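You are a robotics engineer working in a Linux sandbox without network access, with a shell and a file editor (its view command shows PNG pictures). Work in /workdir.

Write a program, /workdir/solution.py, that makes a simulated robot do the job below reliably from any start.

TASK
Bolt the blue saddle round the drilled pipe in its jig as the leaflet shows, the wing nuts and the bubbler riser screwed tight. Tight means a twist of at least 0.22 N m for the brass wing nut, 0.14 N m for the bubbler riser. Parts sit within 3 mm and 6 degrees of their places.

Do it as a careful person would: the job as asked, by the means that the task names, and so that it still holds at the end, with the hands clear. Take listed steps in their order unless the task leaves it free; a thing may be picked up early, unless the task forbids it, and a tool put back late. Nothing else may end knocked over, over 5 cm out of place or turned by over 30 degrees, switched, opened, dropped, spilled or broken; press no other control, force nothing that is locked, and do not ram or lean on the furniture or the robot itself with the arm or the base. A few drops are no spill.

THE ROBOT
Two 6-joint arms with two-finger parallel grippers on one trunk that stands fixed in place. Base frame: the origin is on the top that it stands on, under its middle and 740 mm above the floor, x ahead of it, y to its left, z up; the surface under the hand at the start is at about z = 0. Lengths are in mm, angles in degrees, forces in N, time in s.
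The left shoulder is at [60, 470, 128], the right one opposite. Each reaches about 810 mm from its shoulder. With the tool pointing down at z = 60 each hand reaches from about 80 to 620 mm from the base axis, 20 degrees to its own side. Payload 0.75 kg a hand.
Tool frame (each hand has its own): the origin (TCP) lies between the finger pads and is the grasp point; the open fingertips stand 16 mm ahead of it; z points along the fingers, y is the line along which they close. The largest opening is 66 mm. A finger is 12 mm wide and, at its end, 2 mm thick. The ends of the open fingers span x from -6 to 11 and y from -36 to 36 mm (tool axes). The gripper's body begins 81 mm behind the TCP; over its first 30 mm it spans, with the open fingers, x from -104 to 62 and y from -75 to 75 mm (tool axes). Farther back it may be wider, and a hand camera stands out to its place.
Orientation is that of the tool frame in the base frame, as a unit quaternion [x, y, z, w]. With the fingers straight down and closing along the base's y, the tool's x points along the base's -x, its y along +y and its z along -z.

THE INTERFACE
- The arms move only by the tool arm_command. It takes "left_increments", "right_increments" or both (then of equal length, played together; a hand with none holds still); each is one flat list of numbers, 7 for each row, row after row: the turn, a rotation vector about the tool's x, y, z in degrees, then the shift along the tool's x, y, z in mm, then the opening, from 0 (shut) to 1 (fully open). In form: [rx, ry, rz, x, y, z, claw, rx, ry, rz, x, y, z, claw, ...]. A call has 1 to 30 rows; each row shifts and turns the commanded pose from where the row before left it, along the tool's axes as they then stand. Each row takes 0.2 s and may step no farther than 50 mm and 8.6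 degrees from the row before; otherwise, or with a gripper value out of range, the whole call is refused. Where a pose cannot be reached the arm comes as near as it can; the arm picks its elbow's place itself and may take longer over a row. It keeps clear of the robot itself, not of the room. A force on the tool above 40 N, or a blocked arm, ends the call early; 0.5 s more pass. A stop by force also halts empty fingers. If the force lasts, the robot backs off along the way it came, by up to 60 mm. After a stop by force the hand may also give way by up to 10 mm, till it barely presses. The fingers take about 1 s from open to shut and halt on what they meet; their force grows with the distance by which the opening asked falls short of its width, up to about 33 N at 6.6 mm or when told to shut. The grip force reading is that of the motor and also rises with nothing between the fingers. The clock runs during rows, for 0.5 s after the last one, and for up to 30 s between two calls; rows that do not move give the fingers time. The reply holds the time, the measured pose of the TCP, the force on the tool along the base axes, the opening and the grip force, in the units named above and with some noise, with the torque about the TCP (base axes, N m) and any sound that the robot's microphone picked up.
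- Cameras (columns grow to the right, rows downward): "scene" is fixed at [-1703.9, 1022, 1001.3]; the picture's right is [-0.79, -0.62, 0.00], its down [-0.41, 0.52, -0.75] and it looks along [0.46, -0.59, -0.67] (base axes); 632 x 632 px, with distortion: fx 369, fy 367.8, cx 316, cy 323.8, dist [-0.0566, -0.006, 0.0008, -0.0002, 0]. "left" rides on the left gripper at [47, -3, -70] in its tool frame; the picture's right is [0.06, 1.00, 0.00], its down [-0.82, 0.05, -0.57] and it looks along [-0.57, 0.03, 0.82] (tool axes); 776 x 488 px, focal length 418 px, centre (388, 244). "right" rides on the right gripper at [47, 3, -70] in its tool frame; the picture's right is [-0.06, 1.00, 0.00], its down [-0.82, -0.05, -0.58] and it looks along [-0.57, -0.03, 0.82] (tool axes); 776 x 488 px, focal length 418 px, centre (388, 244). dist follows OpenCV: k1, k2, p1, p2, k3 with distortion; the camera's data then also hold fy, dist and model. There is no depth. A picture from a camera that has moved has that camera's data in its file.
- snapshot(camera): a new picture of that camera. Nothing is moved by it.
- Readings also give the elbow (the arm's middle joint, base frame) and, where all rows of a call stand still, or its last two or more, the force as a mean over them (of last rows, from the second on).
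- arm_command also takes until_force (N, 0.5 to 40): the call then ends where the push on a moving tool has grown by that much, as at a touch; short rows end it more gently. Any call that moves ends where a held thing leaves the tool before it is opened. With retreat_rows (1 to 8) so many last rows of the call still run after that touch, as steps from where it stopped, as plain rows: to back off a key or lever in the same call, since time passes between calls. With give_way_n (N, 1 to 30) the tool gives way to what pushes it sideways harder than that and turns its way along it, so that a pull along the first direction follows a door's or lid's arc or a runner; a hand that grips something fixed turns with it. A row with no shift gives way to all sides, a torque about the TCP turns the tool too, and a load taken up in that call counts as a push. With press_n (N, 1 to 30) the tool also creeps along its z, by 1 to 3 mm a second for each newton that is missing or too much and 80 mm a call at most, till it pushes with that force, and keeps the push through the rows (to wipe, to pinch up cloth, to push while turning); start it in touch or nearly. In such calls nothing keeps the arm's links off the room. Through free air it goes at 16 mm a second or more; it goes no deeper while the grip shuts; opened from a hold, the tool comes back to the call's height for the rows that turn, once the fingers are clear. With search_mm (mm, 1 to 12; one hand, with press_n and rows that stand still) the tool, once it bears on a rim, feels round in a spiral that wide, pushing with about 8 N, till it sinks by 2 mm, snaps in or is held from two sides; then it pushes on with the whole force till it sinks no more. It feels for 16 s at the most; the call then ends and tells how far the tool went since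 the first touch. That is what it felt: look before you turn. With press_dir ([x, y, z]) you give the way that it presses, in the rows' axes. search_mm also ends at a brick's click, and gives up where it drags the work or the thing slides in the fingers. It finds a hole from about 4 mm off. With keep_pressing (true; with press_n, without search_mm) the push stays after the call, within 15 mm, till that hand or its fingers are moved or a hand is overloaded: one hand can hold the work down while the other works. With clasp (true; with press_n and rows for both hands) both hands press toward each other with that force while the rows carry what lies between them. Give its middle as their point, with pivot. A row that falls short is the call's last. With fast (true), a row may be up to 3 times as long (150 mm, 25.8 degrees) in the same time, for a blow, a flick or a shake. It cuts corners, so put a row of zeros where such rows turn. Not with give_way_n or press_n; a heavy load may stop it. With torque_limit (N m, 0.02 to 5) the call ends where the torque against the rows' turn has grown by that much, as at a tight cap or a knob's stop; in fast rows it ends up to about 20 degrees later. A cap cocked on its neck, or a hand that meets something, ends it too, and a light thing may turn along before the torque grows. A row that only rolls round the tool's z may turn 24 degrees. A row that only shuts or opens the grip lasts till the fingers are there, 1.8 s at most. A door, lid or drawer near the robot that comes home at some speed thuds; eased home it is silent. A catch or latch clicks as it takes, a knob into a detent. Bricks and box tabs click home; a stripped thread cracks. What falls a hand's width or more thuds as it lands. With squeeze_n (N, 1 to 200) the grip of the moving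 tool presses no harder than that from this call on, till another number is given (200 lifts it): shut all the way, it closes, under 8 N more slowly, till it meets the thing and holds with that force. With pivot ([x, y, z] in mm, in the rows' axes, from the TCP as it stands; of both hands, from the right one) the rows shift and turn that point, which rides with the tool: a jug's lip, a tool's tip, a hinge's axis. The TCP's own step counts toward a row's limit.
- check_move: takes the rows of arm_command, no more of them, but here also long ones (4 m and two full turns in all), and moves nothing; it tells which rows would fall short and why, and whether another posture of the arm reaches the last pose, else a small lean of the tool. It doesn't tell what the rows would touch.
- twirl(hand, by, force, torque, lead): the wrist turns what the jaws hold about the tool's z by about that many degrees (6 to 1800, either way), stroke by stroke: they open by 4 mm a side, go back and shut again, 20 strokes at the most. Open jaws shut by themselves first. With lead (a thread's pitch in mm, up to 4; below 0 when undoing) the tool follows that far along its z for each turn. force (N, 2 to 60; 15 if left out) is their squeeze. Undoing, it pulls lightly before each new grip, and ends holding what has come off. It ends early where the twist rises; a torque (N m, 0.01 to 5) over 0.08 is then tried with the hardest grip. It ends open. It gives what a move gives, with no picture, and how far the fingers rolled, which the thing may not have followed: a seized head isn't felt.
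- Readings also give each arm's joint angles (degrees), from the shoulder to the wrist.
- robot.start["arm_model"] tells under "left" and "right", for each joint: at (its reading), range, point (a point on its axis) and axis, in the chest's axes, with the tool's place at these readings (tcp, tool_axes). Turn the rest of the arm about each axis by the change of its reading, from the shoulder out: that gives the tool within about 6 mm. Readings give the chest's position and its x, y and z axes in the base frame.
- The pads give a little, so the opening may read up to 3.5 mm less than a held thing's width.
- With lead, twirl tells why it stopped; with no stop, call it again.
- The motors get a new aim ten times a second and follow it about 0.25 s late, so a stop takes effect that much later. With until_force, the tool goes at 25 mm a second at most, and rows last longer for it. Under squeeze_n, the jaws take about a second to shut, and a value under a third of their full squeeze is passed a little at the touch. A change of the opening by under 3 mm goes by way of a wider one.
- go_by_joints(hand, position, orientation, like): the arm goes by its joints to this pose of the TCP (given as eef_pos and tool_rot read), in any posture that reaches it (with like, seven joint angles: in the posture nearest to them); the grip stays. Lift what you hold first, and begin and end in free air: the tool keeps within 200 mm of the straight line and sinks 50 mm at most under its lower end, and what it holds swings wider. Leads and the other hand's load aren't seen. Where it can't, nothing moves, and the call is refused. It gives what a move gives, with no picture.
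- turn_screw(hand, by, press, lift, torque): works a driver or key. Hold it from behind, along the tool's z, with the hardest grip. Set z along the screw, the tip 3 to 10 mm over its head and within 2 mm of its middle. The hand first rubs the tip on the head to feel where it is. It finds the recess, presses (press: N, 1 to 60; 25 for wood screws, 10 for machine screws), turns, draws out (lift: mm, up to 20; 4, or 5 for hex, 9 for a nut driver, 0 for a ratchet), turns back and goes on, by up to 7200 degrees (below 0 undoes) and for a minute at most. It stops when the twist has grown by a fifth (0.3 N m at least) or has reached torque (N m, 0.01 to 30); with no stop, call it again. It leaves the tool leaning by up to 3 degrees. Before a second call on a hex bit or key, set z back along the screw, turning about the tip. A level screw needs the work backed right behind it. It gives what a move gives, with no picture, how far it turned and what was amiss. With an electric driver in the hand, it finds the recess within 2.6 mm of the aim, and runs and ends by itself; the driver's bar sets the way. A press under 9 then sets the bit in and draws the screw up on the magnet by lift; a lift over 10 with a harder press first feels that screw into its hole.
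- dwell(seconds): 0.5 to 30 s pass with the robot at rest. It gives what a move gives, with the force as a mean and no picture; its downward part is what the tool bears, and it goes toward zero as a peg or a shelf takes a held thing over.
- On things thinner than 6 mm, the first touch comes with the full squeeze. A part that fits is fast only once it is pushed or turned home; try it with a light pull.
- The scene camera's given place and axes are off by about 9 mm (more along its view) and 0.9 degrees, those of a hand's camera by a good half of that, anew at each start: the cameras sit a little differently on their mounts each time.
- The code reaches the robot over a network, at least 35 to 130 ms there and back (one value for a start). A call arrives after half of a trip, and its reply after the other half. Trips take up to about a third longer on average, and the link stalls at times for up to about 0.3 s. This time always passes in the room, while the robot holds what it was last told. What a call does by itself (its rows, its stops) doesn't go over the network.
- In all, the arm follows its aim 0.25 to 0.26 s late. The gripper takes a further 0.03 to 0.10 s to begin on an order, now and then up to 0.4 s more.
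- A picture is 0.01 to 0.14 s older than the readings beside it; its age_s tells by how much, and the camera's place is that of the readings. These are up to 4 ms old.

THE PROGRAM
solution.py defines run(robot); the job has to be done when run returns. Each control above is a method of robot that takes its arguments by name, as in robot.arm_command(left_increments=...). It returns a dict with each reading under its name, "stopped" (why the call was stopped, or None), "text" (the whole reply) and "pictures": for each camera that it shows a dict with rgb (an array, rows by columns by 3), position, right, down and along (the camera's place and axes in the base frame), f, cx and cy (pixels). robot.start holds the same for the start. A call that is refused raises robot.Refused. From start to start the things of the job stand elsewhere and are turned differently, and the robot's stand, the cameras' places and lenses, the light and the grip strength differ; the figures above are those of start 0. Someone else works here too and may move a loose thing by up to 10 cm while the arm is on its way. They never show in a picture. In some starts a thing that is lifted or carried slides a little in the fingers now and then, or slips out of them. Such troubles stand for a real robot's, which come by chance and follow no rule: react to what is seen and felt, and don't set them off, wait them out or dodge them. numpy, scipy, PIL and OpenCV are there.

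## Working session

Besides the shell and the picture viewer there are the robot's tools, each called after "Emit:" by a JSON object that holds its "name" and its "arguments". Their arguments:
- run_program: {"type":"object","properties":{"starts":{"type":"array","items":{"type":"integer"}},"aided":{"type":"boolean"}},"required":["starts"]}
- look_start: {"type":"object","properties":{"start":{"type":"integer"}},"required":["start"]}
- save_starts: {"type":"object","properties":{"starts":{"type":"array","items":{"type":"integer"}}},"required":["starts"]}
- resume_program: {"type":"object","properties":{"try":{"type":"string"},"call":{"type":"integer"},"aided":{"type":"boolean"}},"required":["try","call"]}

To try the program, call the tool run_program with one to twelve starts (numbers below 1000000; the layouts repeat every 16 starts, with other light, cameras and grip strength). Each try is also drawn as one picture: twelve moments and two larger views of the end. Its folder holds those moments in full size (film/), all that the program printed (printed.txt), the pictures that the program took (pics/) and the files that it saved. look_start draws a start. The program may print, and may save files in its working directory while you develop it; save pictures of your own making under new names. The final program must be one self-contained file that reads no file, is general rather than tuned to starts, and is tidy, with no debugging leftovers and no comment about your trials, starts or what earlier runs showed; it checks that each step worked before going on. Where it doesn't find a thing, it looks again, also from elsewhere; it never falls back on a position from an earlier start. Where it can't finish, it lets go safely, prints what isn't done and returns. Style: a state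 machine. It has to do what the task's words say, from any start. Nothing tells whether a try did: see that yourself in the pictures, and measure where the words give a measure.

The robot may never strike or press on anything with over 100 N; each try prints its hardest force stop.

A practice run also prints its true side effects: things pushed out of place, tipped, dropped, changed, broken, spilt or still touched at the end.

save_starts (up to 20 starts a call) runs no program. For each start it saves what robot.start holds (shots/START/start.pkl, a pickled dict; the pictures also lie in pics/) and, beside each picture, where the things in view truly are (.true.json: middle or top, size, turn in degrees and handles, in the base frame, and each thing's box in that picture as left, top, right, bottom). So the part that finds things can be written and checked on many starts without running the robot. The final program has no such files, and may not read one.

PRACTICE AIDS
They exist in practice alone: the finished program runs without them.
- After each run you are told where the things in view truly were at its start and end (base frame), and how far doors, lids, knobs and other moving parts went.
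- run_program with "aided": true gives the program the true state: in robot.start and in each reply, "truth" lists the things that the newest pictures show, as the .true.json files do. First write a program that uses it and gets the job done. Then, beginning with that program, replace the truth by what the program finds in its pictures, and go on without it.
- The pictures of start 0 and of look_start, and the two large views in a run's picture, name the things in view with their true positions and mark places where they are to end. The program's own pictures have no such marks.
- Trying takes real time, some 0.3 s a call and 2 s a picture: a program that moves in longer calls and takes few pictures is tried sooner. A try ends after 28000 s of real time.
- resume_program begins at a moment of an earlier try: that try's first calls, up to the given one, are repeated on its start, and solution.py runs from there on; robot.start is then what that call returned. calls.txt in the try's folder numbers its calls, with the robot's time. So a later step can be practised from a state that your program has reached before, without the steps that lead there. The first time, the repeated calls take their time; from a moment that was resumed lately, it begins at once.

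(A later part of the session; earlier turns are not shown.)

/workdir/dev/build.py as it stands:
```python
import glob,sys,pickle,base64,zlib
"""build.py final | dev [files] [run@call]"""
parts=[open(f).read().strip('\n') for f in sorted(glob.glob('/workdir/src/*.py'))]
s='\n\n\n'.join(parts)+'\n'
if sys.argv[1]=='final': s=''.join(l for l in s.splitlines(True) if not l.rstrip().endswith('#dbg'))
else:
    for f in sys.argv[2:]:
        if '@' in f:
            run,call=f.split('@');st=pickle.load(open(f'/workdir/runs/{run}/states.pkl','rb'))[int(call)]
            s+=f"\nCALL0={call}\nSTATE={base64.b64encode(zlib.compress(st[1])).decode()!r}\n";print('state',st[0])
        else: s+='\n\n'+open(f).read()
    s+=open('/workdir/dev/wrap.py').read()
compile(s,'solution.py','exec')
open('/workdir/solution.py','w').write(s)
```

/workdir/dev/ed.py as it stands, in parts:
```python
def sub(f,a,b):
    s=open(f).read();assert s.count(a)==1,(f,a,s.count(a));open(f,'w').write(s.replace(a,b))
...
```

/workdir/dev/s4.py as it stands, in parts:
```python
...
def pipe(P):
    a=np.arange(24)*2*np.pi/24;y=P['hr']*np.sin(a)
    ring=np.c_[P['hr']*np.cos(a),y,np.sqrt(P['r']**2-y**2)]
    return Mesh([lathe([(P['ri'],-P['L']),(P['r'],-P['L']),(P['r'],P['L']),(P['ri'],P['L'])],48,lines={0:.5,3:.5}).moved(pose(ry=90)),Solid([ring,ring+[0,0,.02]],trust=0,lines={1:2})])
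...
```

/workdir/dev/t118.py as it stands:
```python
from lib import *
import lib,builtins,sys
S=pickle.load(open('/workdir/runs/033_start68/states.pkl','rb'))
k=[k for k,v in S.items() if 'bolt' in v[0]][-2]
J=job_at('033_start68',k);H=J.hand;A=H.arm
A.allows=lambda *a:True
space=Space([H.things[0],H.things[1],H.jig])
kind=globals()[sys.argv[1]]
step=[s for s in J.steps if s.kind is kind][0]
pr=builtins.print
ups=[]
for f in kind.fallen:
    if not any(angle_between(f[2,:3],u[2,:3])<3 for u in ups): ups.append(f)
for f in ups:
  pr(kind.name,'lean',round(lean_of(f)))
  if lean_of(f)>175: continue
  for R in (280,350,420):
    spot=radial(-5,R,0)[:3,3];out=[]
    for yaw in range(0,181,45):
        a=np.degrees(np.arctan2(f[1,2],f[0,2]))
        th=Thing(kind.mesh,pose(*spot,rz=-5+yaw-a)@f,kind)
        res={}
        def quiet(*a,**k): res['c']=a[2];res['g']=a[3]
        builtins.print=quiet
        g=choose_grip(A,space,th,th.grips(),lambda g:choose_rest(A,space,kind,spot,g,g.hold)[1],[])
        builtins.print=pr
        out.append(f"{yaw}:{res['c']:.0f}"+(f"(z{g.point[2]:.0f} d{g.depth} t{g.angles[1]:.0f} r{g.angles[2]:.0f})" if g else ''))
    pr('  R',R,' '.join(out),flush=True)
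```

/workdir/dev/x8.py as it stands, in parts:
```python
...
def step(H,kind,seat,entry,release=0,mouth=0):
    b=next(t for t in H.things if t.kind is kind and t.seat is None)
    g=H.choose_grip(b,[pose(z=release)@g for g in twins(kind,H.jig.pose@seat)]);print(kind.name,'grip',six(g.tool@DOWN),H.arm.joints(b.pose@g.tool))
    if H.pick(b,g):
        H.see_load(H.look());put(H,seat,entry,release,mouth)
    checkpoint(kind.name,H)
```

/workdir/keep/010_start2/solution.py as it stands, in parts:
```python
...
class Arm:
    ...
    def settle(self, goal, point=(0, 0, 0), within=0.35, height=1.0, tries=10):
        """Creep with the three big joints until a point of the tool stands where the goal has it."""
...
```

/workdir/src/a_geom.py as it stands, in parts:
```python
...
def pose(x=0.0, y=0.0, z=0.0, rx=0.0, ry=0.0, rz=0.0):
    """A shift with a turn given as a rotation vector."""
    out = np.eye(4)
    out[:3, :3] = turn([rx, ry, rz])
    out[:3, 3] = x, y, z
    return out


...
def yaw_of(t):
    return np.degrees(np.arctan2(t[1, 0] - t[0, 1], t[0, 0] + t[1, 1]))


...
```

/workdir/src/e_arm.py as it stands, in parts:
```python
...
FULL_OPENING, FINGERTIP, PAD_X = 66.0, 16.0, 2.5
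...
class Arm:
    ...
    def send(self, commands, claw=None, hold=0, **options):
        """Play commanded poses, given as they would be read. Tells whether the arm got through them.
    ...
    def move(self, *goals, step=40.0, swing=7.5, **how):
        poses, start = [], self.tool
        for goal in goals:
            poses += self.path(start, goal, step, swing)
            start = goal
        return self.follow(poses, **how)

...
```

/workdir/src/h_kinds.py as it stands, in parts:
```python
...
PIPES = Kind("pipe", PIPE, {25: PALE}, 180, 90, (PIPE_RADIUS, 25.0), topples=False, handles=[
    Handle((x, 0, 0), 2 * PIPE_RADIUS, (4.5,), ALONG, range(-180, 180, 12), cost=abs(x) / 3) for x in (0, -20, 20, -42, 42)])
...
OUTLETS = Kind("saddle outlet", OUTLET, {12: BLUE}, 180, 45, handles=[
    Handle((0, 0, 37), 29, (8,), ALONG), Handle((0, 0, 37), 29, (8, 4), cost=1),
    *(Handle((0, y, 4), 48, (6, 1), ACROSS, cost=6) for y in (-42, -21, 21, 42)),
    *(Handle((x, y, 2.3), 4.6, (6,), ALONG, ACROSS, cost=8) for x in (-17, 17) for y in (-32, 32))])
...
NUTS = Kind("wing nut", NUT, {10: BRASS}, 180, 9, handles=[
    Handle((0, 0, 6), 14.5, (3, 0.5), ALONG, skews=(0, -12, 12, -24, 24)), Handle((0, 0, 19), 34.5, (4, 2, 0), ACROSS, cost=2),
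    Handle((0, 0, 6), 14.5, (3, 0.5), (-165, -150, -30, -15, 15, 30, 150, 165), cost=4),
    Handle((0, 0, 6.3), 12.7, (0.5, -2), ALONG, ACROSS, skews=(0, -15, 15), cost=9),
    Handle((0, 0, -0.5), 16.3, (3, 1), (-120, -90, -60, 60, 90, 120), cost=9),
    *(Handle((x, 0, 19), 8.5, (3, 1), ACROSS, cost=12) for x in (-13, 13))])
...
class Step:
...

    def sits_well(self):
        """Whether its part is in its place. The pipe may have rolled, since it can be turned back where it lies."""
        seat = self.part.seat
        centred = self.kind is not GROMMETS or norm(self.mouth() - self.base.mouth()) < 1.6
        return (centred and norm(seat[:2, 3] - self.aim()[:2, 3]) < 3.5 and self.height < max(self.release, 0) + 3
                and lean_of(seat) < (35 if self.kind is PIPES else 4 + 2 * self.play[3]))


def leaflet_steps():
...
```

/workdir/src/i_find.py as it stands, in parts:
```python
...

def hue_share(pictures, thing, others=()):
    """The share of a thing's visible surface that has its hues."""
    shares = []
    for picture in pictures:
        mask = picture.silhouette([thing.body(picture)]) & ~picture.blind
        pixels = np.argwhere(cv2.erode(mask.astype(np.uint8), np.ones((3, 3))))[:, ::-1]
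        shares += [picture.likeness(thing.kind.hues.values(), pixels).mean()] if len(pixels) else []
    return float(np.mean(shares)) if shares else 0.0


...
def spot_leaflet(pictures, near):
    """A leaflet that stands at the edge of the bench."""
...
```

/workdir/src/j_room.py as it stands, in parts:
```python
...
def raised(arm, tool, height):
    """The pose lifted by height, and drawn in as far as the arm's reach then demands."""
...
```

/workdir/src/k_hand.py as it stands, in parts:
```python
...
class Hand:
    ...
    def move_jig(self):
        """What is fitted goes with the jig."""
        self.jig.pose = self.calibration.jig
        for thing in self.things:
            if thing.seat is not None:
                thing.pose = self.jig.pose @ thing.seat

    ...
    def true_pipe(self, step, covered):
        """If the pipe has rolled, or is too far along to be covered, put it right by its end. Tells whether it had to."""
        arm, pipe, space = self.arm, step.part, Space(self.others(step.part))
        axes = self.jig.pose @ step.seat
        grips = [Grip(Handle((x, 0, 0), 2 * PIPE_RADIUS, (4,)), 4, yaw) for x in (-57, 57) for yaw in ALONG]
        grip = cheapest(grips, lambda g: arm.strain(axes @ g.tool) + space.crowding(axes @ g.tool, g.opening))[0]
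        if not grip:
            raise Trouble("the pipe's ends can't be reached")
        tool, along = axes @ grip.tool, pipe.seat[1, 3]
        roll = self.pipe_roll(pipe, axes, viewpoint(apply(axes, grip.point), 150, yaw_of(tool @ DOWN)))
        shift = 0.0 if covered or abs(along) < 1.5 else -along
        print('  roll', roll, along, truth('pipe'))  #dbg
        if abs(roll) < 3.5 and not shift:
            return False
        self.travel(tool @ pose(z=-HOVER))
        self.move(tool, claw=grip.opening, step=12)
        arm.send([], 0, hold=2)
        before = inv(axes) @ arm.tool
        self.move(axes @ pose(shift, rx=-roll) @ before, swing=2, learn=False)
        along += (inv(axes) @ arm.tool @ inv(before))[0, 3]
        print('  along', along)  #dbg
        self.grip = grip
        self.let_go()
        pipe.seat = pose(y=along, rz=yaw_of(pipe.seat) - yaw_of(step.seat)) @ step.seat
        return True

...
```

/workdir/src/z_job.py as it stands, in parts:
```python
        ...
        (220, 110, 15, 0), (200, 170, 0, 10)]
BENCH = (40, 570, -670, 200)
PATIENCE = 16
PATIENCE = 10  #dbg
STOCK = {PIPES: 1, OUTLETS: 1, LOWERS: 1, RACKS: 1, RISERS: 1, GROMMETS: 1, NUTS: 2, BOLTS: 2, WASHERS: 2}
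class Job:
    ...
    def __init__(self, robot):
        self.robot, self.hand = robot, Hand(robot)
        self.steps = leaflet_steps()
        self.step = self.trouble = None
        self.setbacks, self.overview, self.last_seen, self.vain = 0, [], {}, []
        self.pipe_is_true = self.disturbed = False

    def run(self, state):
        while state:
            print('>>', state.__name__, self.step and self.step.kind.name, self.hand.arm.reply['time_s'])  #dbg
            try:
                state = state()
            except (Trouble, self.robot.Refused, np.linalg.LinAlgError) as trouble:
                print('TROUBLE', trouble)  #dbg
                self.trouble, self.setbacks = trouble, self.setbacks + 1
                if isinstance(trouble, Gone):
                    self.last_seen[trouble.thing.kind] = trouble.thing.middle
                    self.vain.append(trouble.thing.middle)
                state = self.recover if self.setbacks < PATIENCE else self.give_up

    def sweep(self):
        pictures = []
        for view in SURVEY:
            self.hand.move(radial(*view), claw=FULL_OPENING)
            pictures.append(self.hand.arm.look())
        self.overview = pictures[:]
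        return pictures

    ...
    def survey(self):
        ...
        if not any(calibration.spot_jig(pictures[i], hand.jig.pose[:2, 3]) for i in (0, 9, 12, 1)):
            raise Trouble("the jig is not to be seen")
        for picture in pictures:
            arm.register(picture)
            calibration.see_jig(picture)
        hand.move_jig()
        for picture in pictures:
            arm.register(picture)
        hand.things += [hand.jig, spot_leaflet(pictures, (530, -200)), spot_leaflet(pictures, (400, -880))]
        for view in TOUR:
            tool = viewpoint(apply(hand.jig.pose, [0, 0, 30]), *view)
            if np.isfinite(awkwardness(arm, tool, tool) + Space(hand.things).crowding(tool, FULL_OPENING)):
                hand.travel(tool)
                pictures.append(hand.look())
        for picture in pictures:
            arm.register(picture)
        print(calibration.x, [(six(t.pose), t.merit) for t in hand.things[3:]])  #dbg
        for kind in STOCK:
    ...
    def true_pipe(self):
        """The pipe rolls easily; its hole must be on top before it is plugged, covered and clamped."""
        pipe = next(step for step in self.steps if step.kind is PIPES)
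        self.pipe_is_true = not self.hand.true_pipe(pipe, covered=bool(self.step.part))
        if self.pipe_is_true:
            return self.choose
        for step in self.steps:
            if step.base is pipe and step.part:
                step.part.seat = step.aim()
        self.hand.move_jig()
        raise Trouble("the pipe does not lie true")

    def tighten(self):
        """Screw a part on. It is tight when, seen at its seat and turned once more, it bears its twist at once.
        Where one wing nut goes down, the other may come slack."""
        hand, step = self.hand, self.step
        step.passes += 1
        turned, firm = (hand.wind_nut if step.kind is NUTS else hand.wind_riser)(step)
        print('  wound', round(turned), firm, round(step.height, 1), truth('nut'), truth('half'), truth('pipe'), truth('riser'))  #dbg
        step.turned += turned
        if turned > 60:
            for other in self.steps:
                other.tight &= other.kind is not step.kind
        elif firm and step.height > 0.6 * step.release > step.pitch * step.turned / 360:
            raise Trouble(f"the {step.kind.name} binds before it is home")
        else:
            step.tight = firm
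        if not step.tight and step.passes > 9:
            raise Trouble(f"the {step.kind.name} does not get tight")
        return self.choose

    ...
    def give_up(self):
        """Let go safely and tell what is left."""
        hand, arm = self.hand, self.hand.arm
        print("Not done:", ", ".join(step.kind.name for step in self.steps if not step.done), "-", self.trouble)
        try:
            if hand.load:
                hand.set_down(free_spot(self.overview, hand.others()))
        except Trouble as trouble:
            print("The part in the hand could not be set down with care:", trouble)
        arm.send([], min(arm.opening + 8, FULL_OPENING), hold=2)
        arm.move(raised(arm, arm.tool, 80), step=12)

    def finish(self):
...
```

```bash
cd /workdir; cat src/c_view.py src/f_models.py src/g_calib.py
```

```text
# ---------------------------------------------------------------- pictures and edge fitting

OPPONENT = np.array([[0.35, 0.45, 0.20], [1.10, -1.10, 0.0], [-0.45, -0.45, 0.90]], np.float32)


class Picture:
    """One picture of a hand camera, taken with the fingers at some opening; 'blind' marks the pixels that they cover."""

    def __init__(self, data, opening):
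        u, _, v = np.linalg.svd(np.array([data["right"], data["down"], data["along"]], float).T)
        self.given, self.opening = frame(data["position"], u @ v), opening
        self.rgb = np.ascontiguousarray(data["rgb"][..., :3])
        self.height, self.width = self.rgb.shape[:2]
        self.f = float(data["f"])
        self.centre = np.array([data["cx"], data["cy"]], float) - 0.5
        self.set_blind(np.zeros((self.height, self.width), bool))

    @property
    def smooth(self):
        return cv2.GaussianBlur(self.rgb.astype(np.float32), (0, 0), 0.7)

    @lru_cache(5)
    def colour(self):
        """Brightness and two opponent colours."""
        return self.smooth @ OPPONENT.T

    def set_blind(self, mask):
        self.blind = mask
        self.edge_bins.cache_clear()

    def project(self, points):
        return points[..., :2] / np.maximum(points[..., 2:], 1.0) * self.f + self.centre

    def ray(self, pixel):
        pixel = np.asarray(pixel, float)
        return np.concatenate([(pixel - self.centre) / self.f, np.ones(pixel.shape[:-1] + (1,))], -1)

    def look_up(self, image, pixels):
        u = np.clip(np.rint(pixels[..., 0]), 0, self.width - 1).astype(int)
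        v = np.clip(np.rint(pixels[..., 1]), 0, self.height - 1).astype(int)
        return image[v, u]

    def shows(self, pixels, margin=3):
        inside = ((pixels >= margin) & (pixels < [self.width - margin, self.height - margin])).all(-1)
        return inside & ~self.look_up(self.blind, pixels)

    def silhouette(self, bodies, margin=0):
        """The pixels that bodies cover, given as (mesh, pose in the camera frame)."""
        mask = np.zeros((self.height, self.width), np.uint8)
        for mesh, t in bodies:
            quads = apply(t, mesh.points)[mesh.quads[mesh.facing(inv(t)[:3, 3])]]
            for quad in self.project(quads[(quads[..., 2] > 5).all(1)]):
                cv2.fillConvexPoly(mask, np.rint(quad).astype(np.int32), 1)
        return cv2.dilate(mask, cv2.getStructuringElement(cv2.MORPH_ELLIPSE, (2 * margin + 1,) * 2)) > 0

    @cached_property
    def chroma(self):
        """Red and blue against green, on a log scale."""
        tone = np.log(self.smooth + 20)
        return (tone[..., ::2] - tone[..., 1:2]).astype(np.float16)

    def likeness(self, hues, pixels):
        """How much the pixels look like one of the hues, from 0 to 1."""
        chroma = self.look_up(self.chroma, pixels).astype(float)
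        return np.max([np.exp(-0.5 * (norm(chroma - hue[:2]) / hue[2]) ** 2) for hue in hues], 0)

    @lru_cache(14)
    def edge_bins(self, spread):
        """For eight directions, how clearly an edge runs across that direction, in percent."""
        tone = np.log(self.smooth + 30) @ (OPPONENT * np.float32([[0.6], [1.0], [1.0]])).T
        tone = cv2.GaussianBlur(tone, (0, 0), 0.45 * spread)
        dx, dy = cv2.Sobel(tone, -1, 1, 0, scale=1 / 8), cv2.Sobel(tone, -1, 0, 1, scale=1 / 8)
        xx, xy, yy = (np.einsum("ijk,ijk->ij", a, b) for a, b in ((dx, dx), (dx, dy), (dy, dy)))
        gain = 100 * ~self.blind / (xx + yy + (0.05 / (0.8 + 0.45 * spread)) ** 2)
        level, slant = np.float32((xx - yy) * gain), np.float32(2 * xy * gain)
        bins = np.stack([np.rint(np.maximum(level * cos + slant * sin, -30)).astype(np.int8)
                         for cos, sin, _ in circle(1, 0, 8).astype(np.float32)], -1)
        bins[[0, -1]] = bins[:, [0, -1]] = 0
        return bins

    def edges_near(self, pixels, normals, reach):
        """For each point, the offset along its normal of the likeliest edge, and that edge's clarity."""
        steps = np.arange(-2 * reach - 1.5, 2 * reach + 1.6, 0.5)
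        line = pixels[:, None] + steps[None, :, None] * normals[:, None]
        along = normals[:, None, ::-1] * [1, -1]
        profile = sum(cv2.remap(self.colour(), (line + k * along).astype(np.float32), None, cv2.INTER_LINEAR,
                                borderMode=cv2.BORDER_REPLICATE) for k in (-1, 0, 1)) / 3
        slope = norm(profile[:, 2:] - profile[:, :-2])
        before, here, after = slope[:, :-2], slope[:, 1:-1], slope[:, 2:]
        peak = (here >= before) & (here > after) & self.shows(line[:, 2:-2], 2)
        offset = steps[2:-2] + 0.25 * np.clip((before - after) / np.minimum(before - 2 * here + after, -1e-6), -1, 1)
        merit = peak * here / (here + 15) * np.exp(-0.5 * (offset / reach) ** 2)
        best = np.arange(len(pixels)), merit.argmax(1)
        return offset[best], (merit[best] > 0) * here[best] ** 2 / (here[best] ** 2 + 36)


def hidden(points, bodies):
    """Which points (camera frame) lie behind the bodies, given as (mesh, pose in the camera frame)."""
    covered = np.zeros(len(points), bool)
    if not len(points):
        return covered
    rays = np.c_[points[:, :2] / points[:, 2:], np.ones(len(points))].astype(np.float32)
    for mesh, t in bodies:
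        quads = apply(t, mesh.points)[mesh.quads[mesh.facing(inv(t)[:3, 3])]]
        quads = quads[(quads[..., 2] > 5).all(1)]
        flat = quads[..., :2] / quads[..., 2:]
        quads = quads[((flat.max(1) > rays[:, :2].min(0)) & (flat.min(1) < rays[:, :2].max(0))).all(1)]
        faces = np.concatenate([quads[:, [0, 1, 2]], quads[:, [0, 2, 3]]])
        faces = faces[np.abs(np.linalg.det(faces)) > 1e-3]
        if len(faces):
            shares = (rays @ np.linalg.inv(faces).astype(np.float32).transpose(1, 2, 0).reshape(3, -1))
            a, b, c = np.split(shares, 3, axis=1)
            nearer = (a + b + c) * (points[:, 2:] - 0.7).astype(np.float32) > 1
            covered |= ((np.minimum(np.minimum(a, b), c) >= 0) & nearer).any(1)
    return covered


class Outline:
    """Points on those edges of a mesh that a picture should show."""

    def __init__(self, picture, mesh, t, others=(), spacing=4.0, whole=False):
        front = mesh.facing(inv(t)[:3, 3])[mesh.sides]
        rim = front[:, 0] != front[:, 1]
        edges = np.flatnonzero(rim | (mesh.crease & front[:, 0]))
        ends = apply(t, mesh.points[mesh.ends[edges]])
        length = norm(picture.project(ends[:, 1]) - picture.project(ends[:, 0])) * (ends[..., 2] > 15).all(1)
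        run = np.r_[0, np.cumsum(np.minimum(length, 1500))]
        marks = np.arange(spacing / 2, run[-1], spacing)
        at = np.searchsorted(run, marks) - 1
        share = ((marks - run[at]) / np.diff(run)[at])[:, None]
        seen = ends[at, 0] * (1 - share) + ends[at, 1] * share
        keep = picture.shows(picture.project(seen)) | whole
        keep[keep] = ~hidden(seen[keep], [(mesh, t), *others])
        self.edges, self.share = edges[at[keep]], share[keep]
        a, b = mesh.points[mesh.ends[self.edges]].transpose(1, 0, 2)
        self.points, self.ways = a + (b - a) * self.share, unit(b - a)
        self.weights = mesh.trust[self.edges] * np.where(rim[self.edges], 1.0, 0.7)
        self.picture = picture

    def place(self, t):
        """Pixels and normals with the mesh at pose t."""
        points = apply(t, self.points)
        pixels = self.picture.project(points)
        way = unit(self.picture.project(points + 0.1 * self.ways @ t[:3, :3].T) - pixels)
        return pixels, way[:, ::-1] * [1, -1]

    def sweep(self, t, shifts, spread):
        """Mean edge clarity under the outline at pose t, for each of many shifts along the camera's axes."""
        picture, normals = self.picture, self.place(t)[1]
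        which = np.rint(np.arctan2(normals[:, 1], normals[:, 0]) * 8 / np.pi).astype(np.int32) % 8
        points, shifts = apply(t, self.points).astype(np.float32), np.asarray(shifts, np.float32)
        bins, weights = picture.edge_bins(spread).ravel(), np.float32(self.weights / max(100 * self.weights.sum(), 1e-9))
        out = []
        for first in range(0, len(shifts), 400):
            x, y, z = (shifts[first:first + 400, k, None] + points[:, k] for k in range(3))
            scale = picture.f / np.maximum(z, 1)
            u = np.clip(x * scale + float(picture.centre[0] + 0.5), 0, picture.width - 1).astype(np.int32)
            v = np.clip(y * scale + float(picture.centre[1] + 0.5), 0, picture.height - 1).astype(np.int32)
            out.append(bins.take((v * picture.width + u) * 8 + which) @ weights)
        return np.concatenate(out)

    def search(self, poses, shifts, spread):
        """The best of some poses under many shifts, and its score."""
        merit = np.array([self.sweep(t, shifts, spread) for t in poses])
        i, k = np.unravel_index(merit.argmax(), merit.shape)
        return pose(*shifts[k]) @ poses[i], merit[i, k]


class Fit:
    """Gauss-Newton fit of parameters x to the edges in pictures.

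    layout(x) lists (picture, mesh, pose in the camera frame, fitted); a mesh that is not fitted only hides.
    """

    def __init__(self, layout, x, mean, information, reaches=(4, 2.5, 1.5, 1.0, 1.0), spacing=4.0):
        x = np.array(x, float)
        for reach in reaches:
            items = layout(x)
            found = []
            for i, (picture, mesh, t, fitted) in enumerate(items):
                if fitted:
                    others = [(m, u) for k, (p, m, u, _) in enumerate(items) if p is picture and k != i]
                    outline = Outline(picture, mesh, t, others, spacing)
                    if len(outline.points):
                        pixels, normals = outline.place(t)
                        offset, clarity = picture.edges_near(pixels, normals, reach)
                        found.append((i, outline, normals, (pixels * normals).sum(1) + offset, clarity))
            self.x, self.information, self.support, self.seen = x, 0 * information, {}, {}
            if not found:
                return

            def misses(y):
                at = layout(y)
                return np.concatenate([(o.picture.project(apply(at[i][2], o.points)) * n).sum(1) - aim
                                       for i, o, n, aim, _ in found])

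            miss, jacobian = slopes(misses, x)
            weight = np.concatenate([o.weights * clarity for _, o, _, _, clarity in found]) * spacing / 4
            step = np.zeros(len(x))
            for _ in range(4):
                robust = weight / (1 + ((miss + jacobian @ step) / (0.55 * reach)) ** 2)
                own = jacobian.T @ (jacobian * robust[:, None])
                step = np.linalg.solve(own + information, information @ (mean - x) - jacobian.T @ (robust * miss))
            x = x + step
            close = np.abs(miss + jacobian @ step) < 1.0
            for i, outline, _, _, clarity in found:
                hit, close = close[:len(clarity)], close[len(clarity):]
                self.seen[i] = outline.weights.sum() * spacing
                self.support[i] = (outline.weights * clarity * hit).sum() / outline.weights.sum()
            self.x, self.information = x, own
# ---------------------------------------------------------------- the things of the job

POST_X, POST_TOP, BOARD_TOP = 40.0, 40.0, 16.0
FLANGE, FLANGE_GAP, PIPE_RADIUS, PRINT_ANGLE = 4.6, 2.5, 16.7, 48.5


def jig_solids():
    """x runs from post to post, y along the pipe."""
    solids = [block(-62.2, 62.2, -125.15, 125.15, 0, BOARD_TOP, lines={0: 0.15})]
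    for a in (-1, 1):
        post = [circle(13, BOARD_TOP), circle(13, POST_TOP), hexagon(14.4, POST_TOP), hexagon(14.4, POST_TOP - 5)]
        solids += [Solid(post, trust=0.15, lines={0: 0, 1: 2, 2: 1, 3: 0}).moved(pose(x=a * POST_X)),
                   block(-29.85, 29.85, a * 101.4, a * 115.9, BOARD_TOP, 50.3, trust=0.5, lines={0: 0}),
                   block(-29.85, 29.85, a * 80.1, a * 101.4, BOARD_TOP, 28.8, trust=0.3, lines={0: 0})]
        for b in (-1, 1):
            solids += [block(b * 17.8, b * 29.85, a * 80.1, a * 101.4, 28.8, 44.1, trust=0.3, lines={0: 0}),
                       spot(3.4, 12, 2).moved(pose(b * 53.5, a * 116.8, BOARD_TOP + 0.3))]
    return solids


def arch():
    """Half a saddle, about the pipe's axis (x)."""
    inner, outer, top = 16.9, 21.4, FLANGE_GAP + FLANGE
    a, b = (np.linspace(s, np.pi - s, 13) for s in (np.arcsin(top / outer), np.arcsin(FLANGE_GAP / inner)))
    bend = np.c_[-outer * np.cos(a), outer * np.sin(a), -inner * np.cos(b), inner * np.sin(b)]
    return strap(24, [(-53, top, -53, FLANGE_GAP), *bend, (53, top, 53, FLANGE_GAP)])


def bolt_holes(z):
    return [spot(4.75, trust=1.5).moved(pose(y=side * POST_X, z=z)) for side in (-1, 1)]


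def pipe_solids():
    mouth = circle(6.2, 0, 24)
    mouth[:, 2] = np.sqrt(PIPE_RADIUS ** 2 - mouth[:, 1] ** 2)
    tube = lathe([(13.3, -100), (PIPE_RADIUS, -100), (PIPE_RADIUS, 100), (13.3, 100)], 48, lines={0: 0.5, 3: 0.5})
    return [tube.moved(pose(ry=90)), Solid([mouth, mouth + [0, 0, 0.02]], trust=0, lines={1: 3})]


def nut_solids():
    wing = [(7.6, 4.2), (11.2, 6.5), (15.4, 12), (17.25, 19.1), (15.1, 22.6), (9.8, 22.1), (8.8, 20.4), (6.25, 12.7)]
    wing = Solid([[(x, y, z) for x, z in wing] for y in (1.5, -1.5)])
    return [lathe([(8.15, 0), (6.65, 12.7), (4.25, 12.7), (4.25, 1)], 24, lines={0: 0.3, 3: 0}), wing, wing.moved(pose(rz=180))]


def rack_solids():
    """The board with a ridge under each washer and a holder at its other end."""
    ridges = [block(-22, 22, y - 4, y + 4, 8, 16, trust=0.3, lines={0: 0}) for y in RIDGES]
    holder = lathe([(12, 8), (12, 16), (6.35, 16), (6.35, 8)], 24, trust=0.5, lines={0: 0, 3: 0})
    return [block(-26, 26, -85, 85, 0, 8, lines={0: 0.2}), *ridges, holder.moved(pose(y=55))]


def cradle_solids():
    """The pipe rest: two troughs on a bar."""
    trough = [block(-10, 10, y0, y1, 0, top, lines={0: 0.3})
              for y0, y1, top in ((-28, -17.4, 21.3), (-17.4, 17.4, 7.7), (17.4, 28, 21.3))]
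    return [block(-55, 55, -8, 8, 0, 5.6, lines={0: 0.3}), *(solid.moved(pose(x)) for solid in trough for x in (-65, 65))]


RIDGES = (0.0, -55.0)
TURRET = Mesh([lathe([(108, 0), (108, 20), (76, 20), (76, 75), (58, 75), (58, 160)], 16)])
MAST = Mesh([lathe([(55, 0), (55, 60), (40, 60), (40, 560)], 16)])
CRADLE = Mesh(cradle_solids())
LEAFLET = Mesh([Solid([[(0, y, 0), (193, y, 0), (153, y, 265)] for y in (210, -210)], lines={0: 0.3, 1: 0.3})])
JIG = Mesh(jig_solids())
RACK = Mesh(rack_solids())
BOARDS = {JIG: BOARD_TOP, RACK: 8.0}
BOLT = Mesh([Solid([hexagon(13.05, 0, 6), hexagon(13.05, 5.3, 6)], lines={0: 0.2}),
             lathe([(4, 5.3), (4, 29.3), (3, 31.2)], 24, lines={0: 0.3, 2: 1.5})])
LOWER = Mesh([arch().moved(pose(z=22.2, ry=180)), block(-24, 24, -11.75, 11.75, 0, 4, trust=0.2), *bolt_holes(19.7)])
PIPE = Mesh(pipe_solids())
GROMMET = Mesh([lathe([(5.5, 0), (5.5, 8.5), (11, 8.5), (11, 10.8), (7, 10.8), (7, 20.3), (6.2, 21.2), (3.3, 21.2), (3.3, 12)],
                      24, lines={0: 0.2, 3: 0.4, 4: 0.2, 6: 0.3, 7: 2, 8: 0})])
OUTLET = Mesh([arch().moved(pose(z=-FLANGE_GAP)), *bolt_holes(FLANGE),
               lathe([(14.55, 12), (14.55, 43.4), (14, 44), (11.9, 44), (10.9, 43), (10.9, 22)], lines={0: 0, 5: 0})])
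WASHER = Mesh([lathe([(10, 0), (10, 1.8), (4.5, 1.8), (4.5, 0)], 32, lines={0: 0.1, 3: 0})])
NUT = Mesh(nut_solids())
RISER = Mesh([lathe([(10.3, 0), (10.5, 14), (10.5, 62.7)], lines={0: 0.3, 1: 0, 2: 0}),
              lathe([(13.5, 62.7), (12.4, 79.8)], trust=0.3),
              lathe([(11, 84.7), (11, 86.5), (4, 88)], lines={0: 0.3, 2: 0})])
# ---------------------------------------------------------------- calibration at the jig

def viewpoint(target, distance, yaw, pitch=0.0, roll=0.0, off_axis=18.0):
    """The tool pose that shows the target in the free part of the picture, ahead of the fingers."""
    axes = pose(rz=yaw) @ pose(ry=-pitch) @ pose(rx=roll) @ DOWN
    sight = np.array([-np.sin(np.radians(off_axis)), 0, np.cos(np.radians(off_axis))])
    return frame(np.asarray(target) - axes[:3, :3] @ (distance * sight + CAMERA_MOUNT[:3, 3]), axes)


def radial(azimuth, radius, height, pitch=0.0, spin=0.0):
    """A tool pose in polar terms about the shoulder; the fingers point outward by pitch."""
    return pose(*SHOULDER[:2], rz=azimuth) @ pose(radius, 0, height, ry=-pitch) @ pose(rz=spin) @ DOWN


class Calibration:
    """What the readings miss, from pictures of the jig.

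    x holds five joint offsets, the camera's seat (6), the height and lean of the arm's base (3) and the jig's place (3).
    """

    SIGMAS = np.r_[1.5, 1.5, [3] * 3, 4, 4, 9, [0.35] * 3, 1.5, 0.4, 0.4, 15, 15, 5]
    READING_NOISE = np.diag(np.r_[[0.15] * 3, [0.06] * 3] ** 2)

    def __init__(self, arm):
        self.arm = arm
        self.x, self.mean, self.information = np.zeros(17), np.zeros(17), precision(self.SIGMAS)
        self.covariance = np.linalg.inv(self.information)
        self.sightings = []

    @property
    def jig(self):
        return pose(*self.x[14:16], rz=self.x[16])

    @staticmethod
    def chain(x):
        """Joint offsets, camera seat and base."""
        base = pose(*SHOULDER + [0, 0, x[11]], *x[12:14]) @ pose(*-SHOULDER)
        return np.r_[0, x[:5]], CAMERA_MOUNT @ pose(*x[5:11]), base

    def jig_in_camera(self, x, q_read):
        offsets, mount, base = self.chain(x)
        return inv(base @ forward(q_read + offsets) @ mount) @ pose(*x[14:16], rz=x[16])

    def spot_jig(self, picture, near):
        """Look for the jig round a point of the table. Tells whether it was found."""
        outline = Outline(picture, JIG, picture.view @ pose(*near), spacing=10, whole=True)
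        shifts = grid(np.arange(-140, 141, 5), np.arange(-200, 201, 5), [0]) @ picture.camera[:3, :3]
        poses = [picture.view @ pose(*near, rz=yaw) for yaw in range(-44, 45, 4)]
        found = picture.camera @ outline.search(poses, shifts, 4)[0]
        self.x[14:] = self.mean[14:] = *found[:2, 3], yaw_of(found)
        self.information[14:, 14:] = precision(60, 60, 15)
        return self.see_jig(picture)

    def see_jig(self, picture, hiders=(), leeway=1):
        """Take in a picture of the jig; hiders are (mesh, pose in the camera frame). Tells whether it was of use.
        Where much of the jig should show and doesn't, it is sought with more leeway."""
        expected = self.jig_in_camera(self.x, picture.q_read)
        jacobian = slopes(lambda x: gap(self.jig_in_camera(x, picture.q_read), expected), self.x)[1]
        doubt = leeway ** 2 * (jacobian @ self.covariance @ jacobian.T + self.READING_NOISE)
        outline = Outline(picture, JIG, expected, hiders, spacing=8)
        self.support = 0  #dbg
        if len(outline.points) < 40:
            return False
        start, blur = np.zeros(6), np.sqrt(doubt[0, 0] + doubt[1, 1]) * picture.f / abs(expected[2, 3])
        if blur > 2.5:
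            span, twist = min(3 * blur, 45) * expected[2, 3] / picture.f, min(3 * np.sqrt(doubt[5, 5]), 6)
            poses = [nudged(expected, [0, 0, 0, 0, 0, a]) for a in np.linspace(-twist, twist, 9)]
            start = gap(outline.search(poses, grid(*[np.linspace(-span, span, 31)] * 2, [0]), 4)[0], expected)
        fit = Fit(lambda x: [(picture, JIG, nudged(expected, x), True)] + [(picture, *h, False) for h in hiders],
                  start, np.zeros(6), np.linalg.inv(doubt), (5, 4, 3, 2, 1.5, 1, 1) if blur > 2.5 else (2.5, 1.5, 1, 1))
        self.support = fit.support.get(0, 0)  #dbg
        if fit.support.get(0, 0) < 0.48 + 0.02 * leeway or fit.x @ np.linalg.solve(doubt, fit.x) > 100:
            return leeway == 1 and len(outline.points) > 150 and self.see_jig(picture, hiders, 6)
        unpulled = fit.x + np.linalg.solve(fit.information + 1e-6 * np.eye(6), np.linalg.solve(doubt, fit.x))
        known = np.linalg.inv(np.linalg.inv(0.15 * fit.information + 1e-6 * np.eye(6)) + self.READING_NOISE)
        self.sightings.append((picture.given, nudged(expected, unpulled), known))
        self.solve()
        self.arm.register(picture)
        return True

    def solve(self):
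        for _ in range(2):
            information, pull = self.information.copy(), self.information @ (self.mean - self.x)
            for given, seen, known in self.sightings:
                q_read = joints_for(self.arm.reading_for(given))
                miss, jacobian = slopes(lambda x: gap(self.jig_in_camera(x, q_read), seen), self.x)
                known = known / max(1.0, miss @ known @ miss / 20) if len(self.sightings) > 8 else known
                information += jacobian.T @ known @ jacobian
                pull -= jacobian.T @ known @ miss
            self.covariance = np.linalg.inv(information)
            self.x = self.x + self.covariance @ pull
        self.arm.offsets, self.arm.mount, self.arm.base = self.chain(self.x)
```

```bash
cd /workdir/dev; cat > e200.py <<'EOF'
from ed import *
sub(H,'''    def sits_well(self):''','''    def settle(self, along=0.0):
        """Note that its part has been brought square into its seat, but for a shift along the pipe."""
        self.part.seat = pose(y=along, rz=yaw_of(self.part.seat) - yaw_of(self.seat)) @ self.seat

    def sits_well(self):''')
sub(K,'''        pipe.seat = pose(y=along, rz=yaw_of(pipe.seat) - yaw_of(step.seat)) @ step.seat
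''','''        step.settle(along)
''')
sub(Z,'''        if not step.tight and step.passes > 9:''','''        if step.tight and step.kind is NUTS:
            self.step_for(OUTLETS).settle()
            hand.move_jig()
        if not step.tight and step.passes > 9:''')
sub(Z,'''        Where one wing nut goes down, the other may come slack."""''','''        Where one wing nut goes down, the other may come slack. Together they draw the outlet level."""''')
sub(Z,'''        pipe = next(step for step in self.steps if step.kind is PIPES)
''','''        pipe = self.step_for(PIPES)
''')
sub(Z,'''    def sweep(self):''','''    def step_for(self, kind):
        return next(step for step in self.steps if step.kind is kind)

    def sweep(self):''')
sub(I,'def hue_share(pictures, thing, others=()):','def hue_share(pictures, thing):')
sub(Z,'''        self.steps = leaflet_steps()
''','''        self.steps, self.mishaps = leaflet_steps(), (Trouble, robot.Refused, np.linalg.LinAlgError)
''')
sub(Z,'''            except (Trouble, self.robot.Refused, np.linalg.LinAlgError) as trouble:
                print('TROUBLE', trouble)  #dbg
''','''            except self.mishaps as trouble:
                print('TROUBLE', trouble)  #dbg
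''')
sub(Z,'''        except Trouble as trouble:
            print("The part in the hand could not be set down with care:", trouble)
        arm.send([], min(arm.opening + 8, FULL_OPENING), hold=2)
        arm.move(raised(arm, arm.tool, 80), step=12)
''','''        except self.mishaps as trouble:
            print("The part in the hand could not be set down with care:", trouble)
        with suppress(*self.mishaps):
            arm.send([], min(arm.opening + 8, FULL_OPENING), hold=2)
            arm.move(raised(arm, arm.tool, 80), step=12)
''')
sub(Z,'''BENCH = (40, 570, -670, 200)
''','''BENCH = (40, 570, -670, 200)
LEAFLET_EDGES = (530, -200), (400, -880)
''')
sub(Z,'''        hand.things += [hand.jig, spot_leaflet(pictures, (530, -200)), spot_leaflet(pictures, (400, -880))]
''','''        hand.things += [hand.jig, *(spot_leaflet(pictures, edge) for edge in LEAFLET_EDGES)]
''')
EOF
python3 e200.py; cd ..; cat dev/ed.py | head -20; python3 dev/mock.py 020_start3 42 | tail -2; grep -n "checkpoint\|class.*Pickler\|persistent" -A3 dev/wrap.py | head -60
```

```text
def sub(f,a,b):
    s=open(f).read();assert s.count(a)==1,(f,a,s.count(a));open(f,'w').write(s.replace(a,b))
def between(f,a,b,new):
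    s=open(f).read();i=s.index(a);k=s.index(b,i) if b else len(s);open(f,'w').write(s[:i]+new+s[k:])
A,B,C,E,F,G,H,I,J,K,Z=['/workdir/src/'+n+'.py' for n in 'a_geom b_mesh c_view e_arm f_models g_calib h_kinds i_find j_room k_hand z_job'.split()]
29:class _P(pickle.Pickler):
30:    def persistent_id(s,o):
31-        if isinstance(o,(Mesh,Kind,Log)): return next((('g',k) for k,v in _shared().items() if v is o),None)
32-        if isinstance(o,type) and globals().get(o.__name__) is o and o.__module__==Arm.__module__: return ('g',o.__name__)
33-        if isinstance(o,Picture): return ('g','_nothing')
--
36:    def persistent_load(s,k): return globals()[k[1]]
37:def checkpoint(name,obj):
38-    b=io.BytesIO();_P(b).dump(obj);LOG.states[CALL0+LOG.n]=(name,b.getvalue());print(f'== {name} @ call {CALL0+LOG.n} shot {LOG.shots}')
39-def restored():
40-    return _U(io.BytesIO(zlib.decompress(base64.b64decode(STATE)))).load()Traceback (most recent call last):
  File "/workdir/dev/mock.py", line 6, in <module>
    N=Job.__new__(Job);Hand0=Hand;Hand=lambda r:H;Job.__init__(N,None);Hand=Hand0
                                                  ~~~~~~~~~~~~^^^^^^^^
  File "z_job", line 20, in __init__
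    for r in rows:
    
AttributeError: 'NoneType' object has no attribute 'Refused'
```

```bash
cd /workdir/dev; cat > e201.py <<'EOF'
from ed import *
sub(Z,'''        self.steps, self.mishaps = leaflet_steps(), (Trouble, robot.Refused, np.linalg.LinAlgError)
''','''        self.steps = leaflet_steps()
''')
sub(Z,'''    def run(self, state):''','''    @property
    def mishaps(self):
        return Trouble, self.robot.Refused, np.linalg.LinAlgError

    def run(self, state):''')
EOF
python3 e201.py; cd ..; python3 dev/mock.py 020_start3 42 | tail -2; cat /tmp/t118_G.txt | tail -3; pkill -f t118.py; python3 dev/build.py dev; cp -r src keep/src_037
```

```text
Done: the saddle is bolted round the pipe; the wing nuts and the riser are tight.
338 96 11.089819192886353
  R 350 0:4(z18 d4.5 t-24 r0) 45:4(z18 d4.5 t-24 r0) 90:4(z18 d4.5 t-24 r0) 135:4(z18 d4.5 t-24 r0) 180:5(z18 d4.5 t30 r0)
  R 420 0:5(z18 d4.5 t-30 r0) 45:4(z18 d4.5 t-24 r0) 90:4(z18 d4.5 t-24 r0) 135:4(z18 d4.5 t-24 r0) 180:5(z18 d4.5 t30 r0)
grommet lean 180
```

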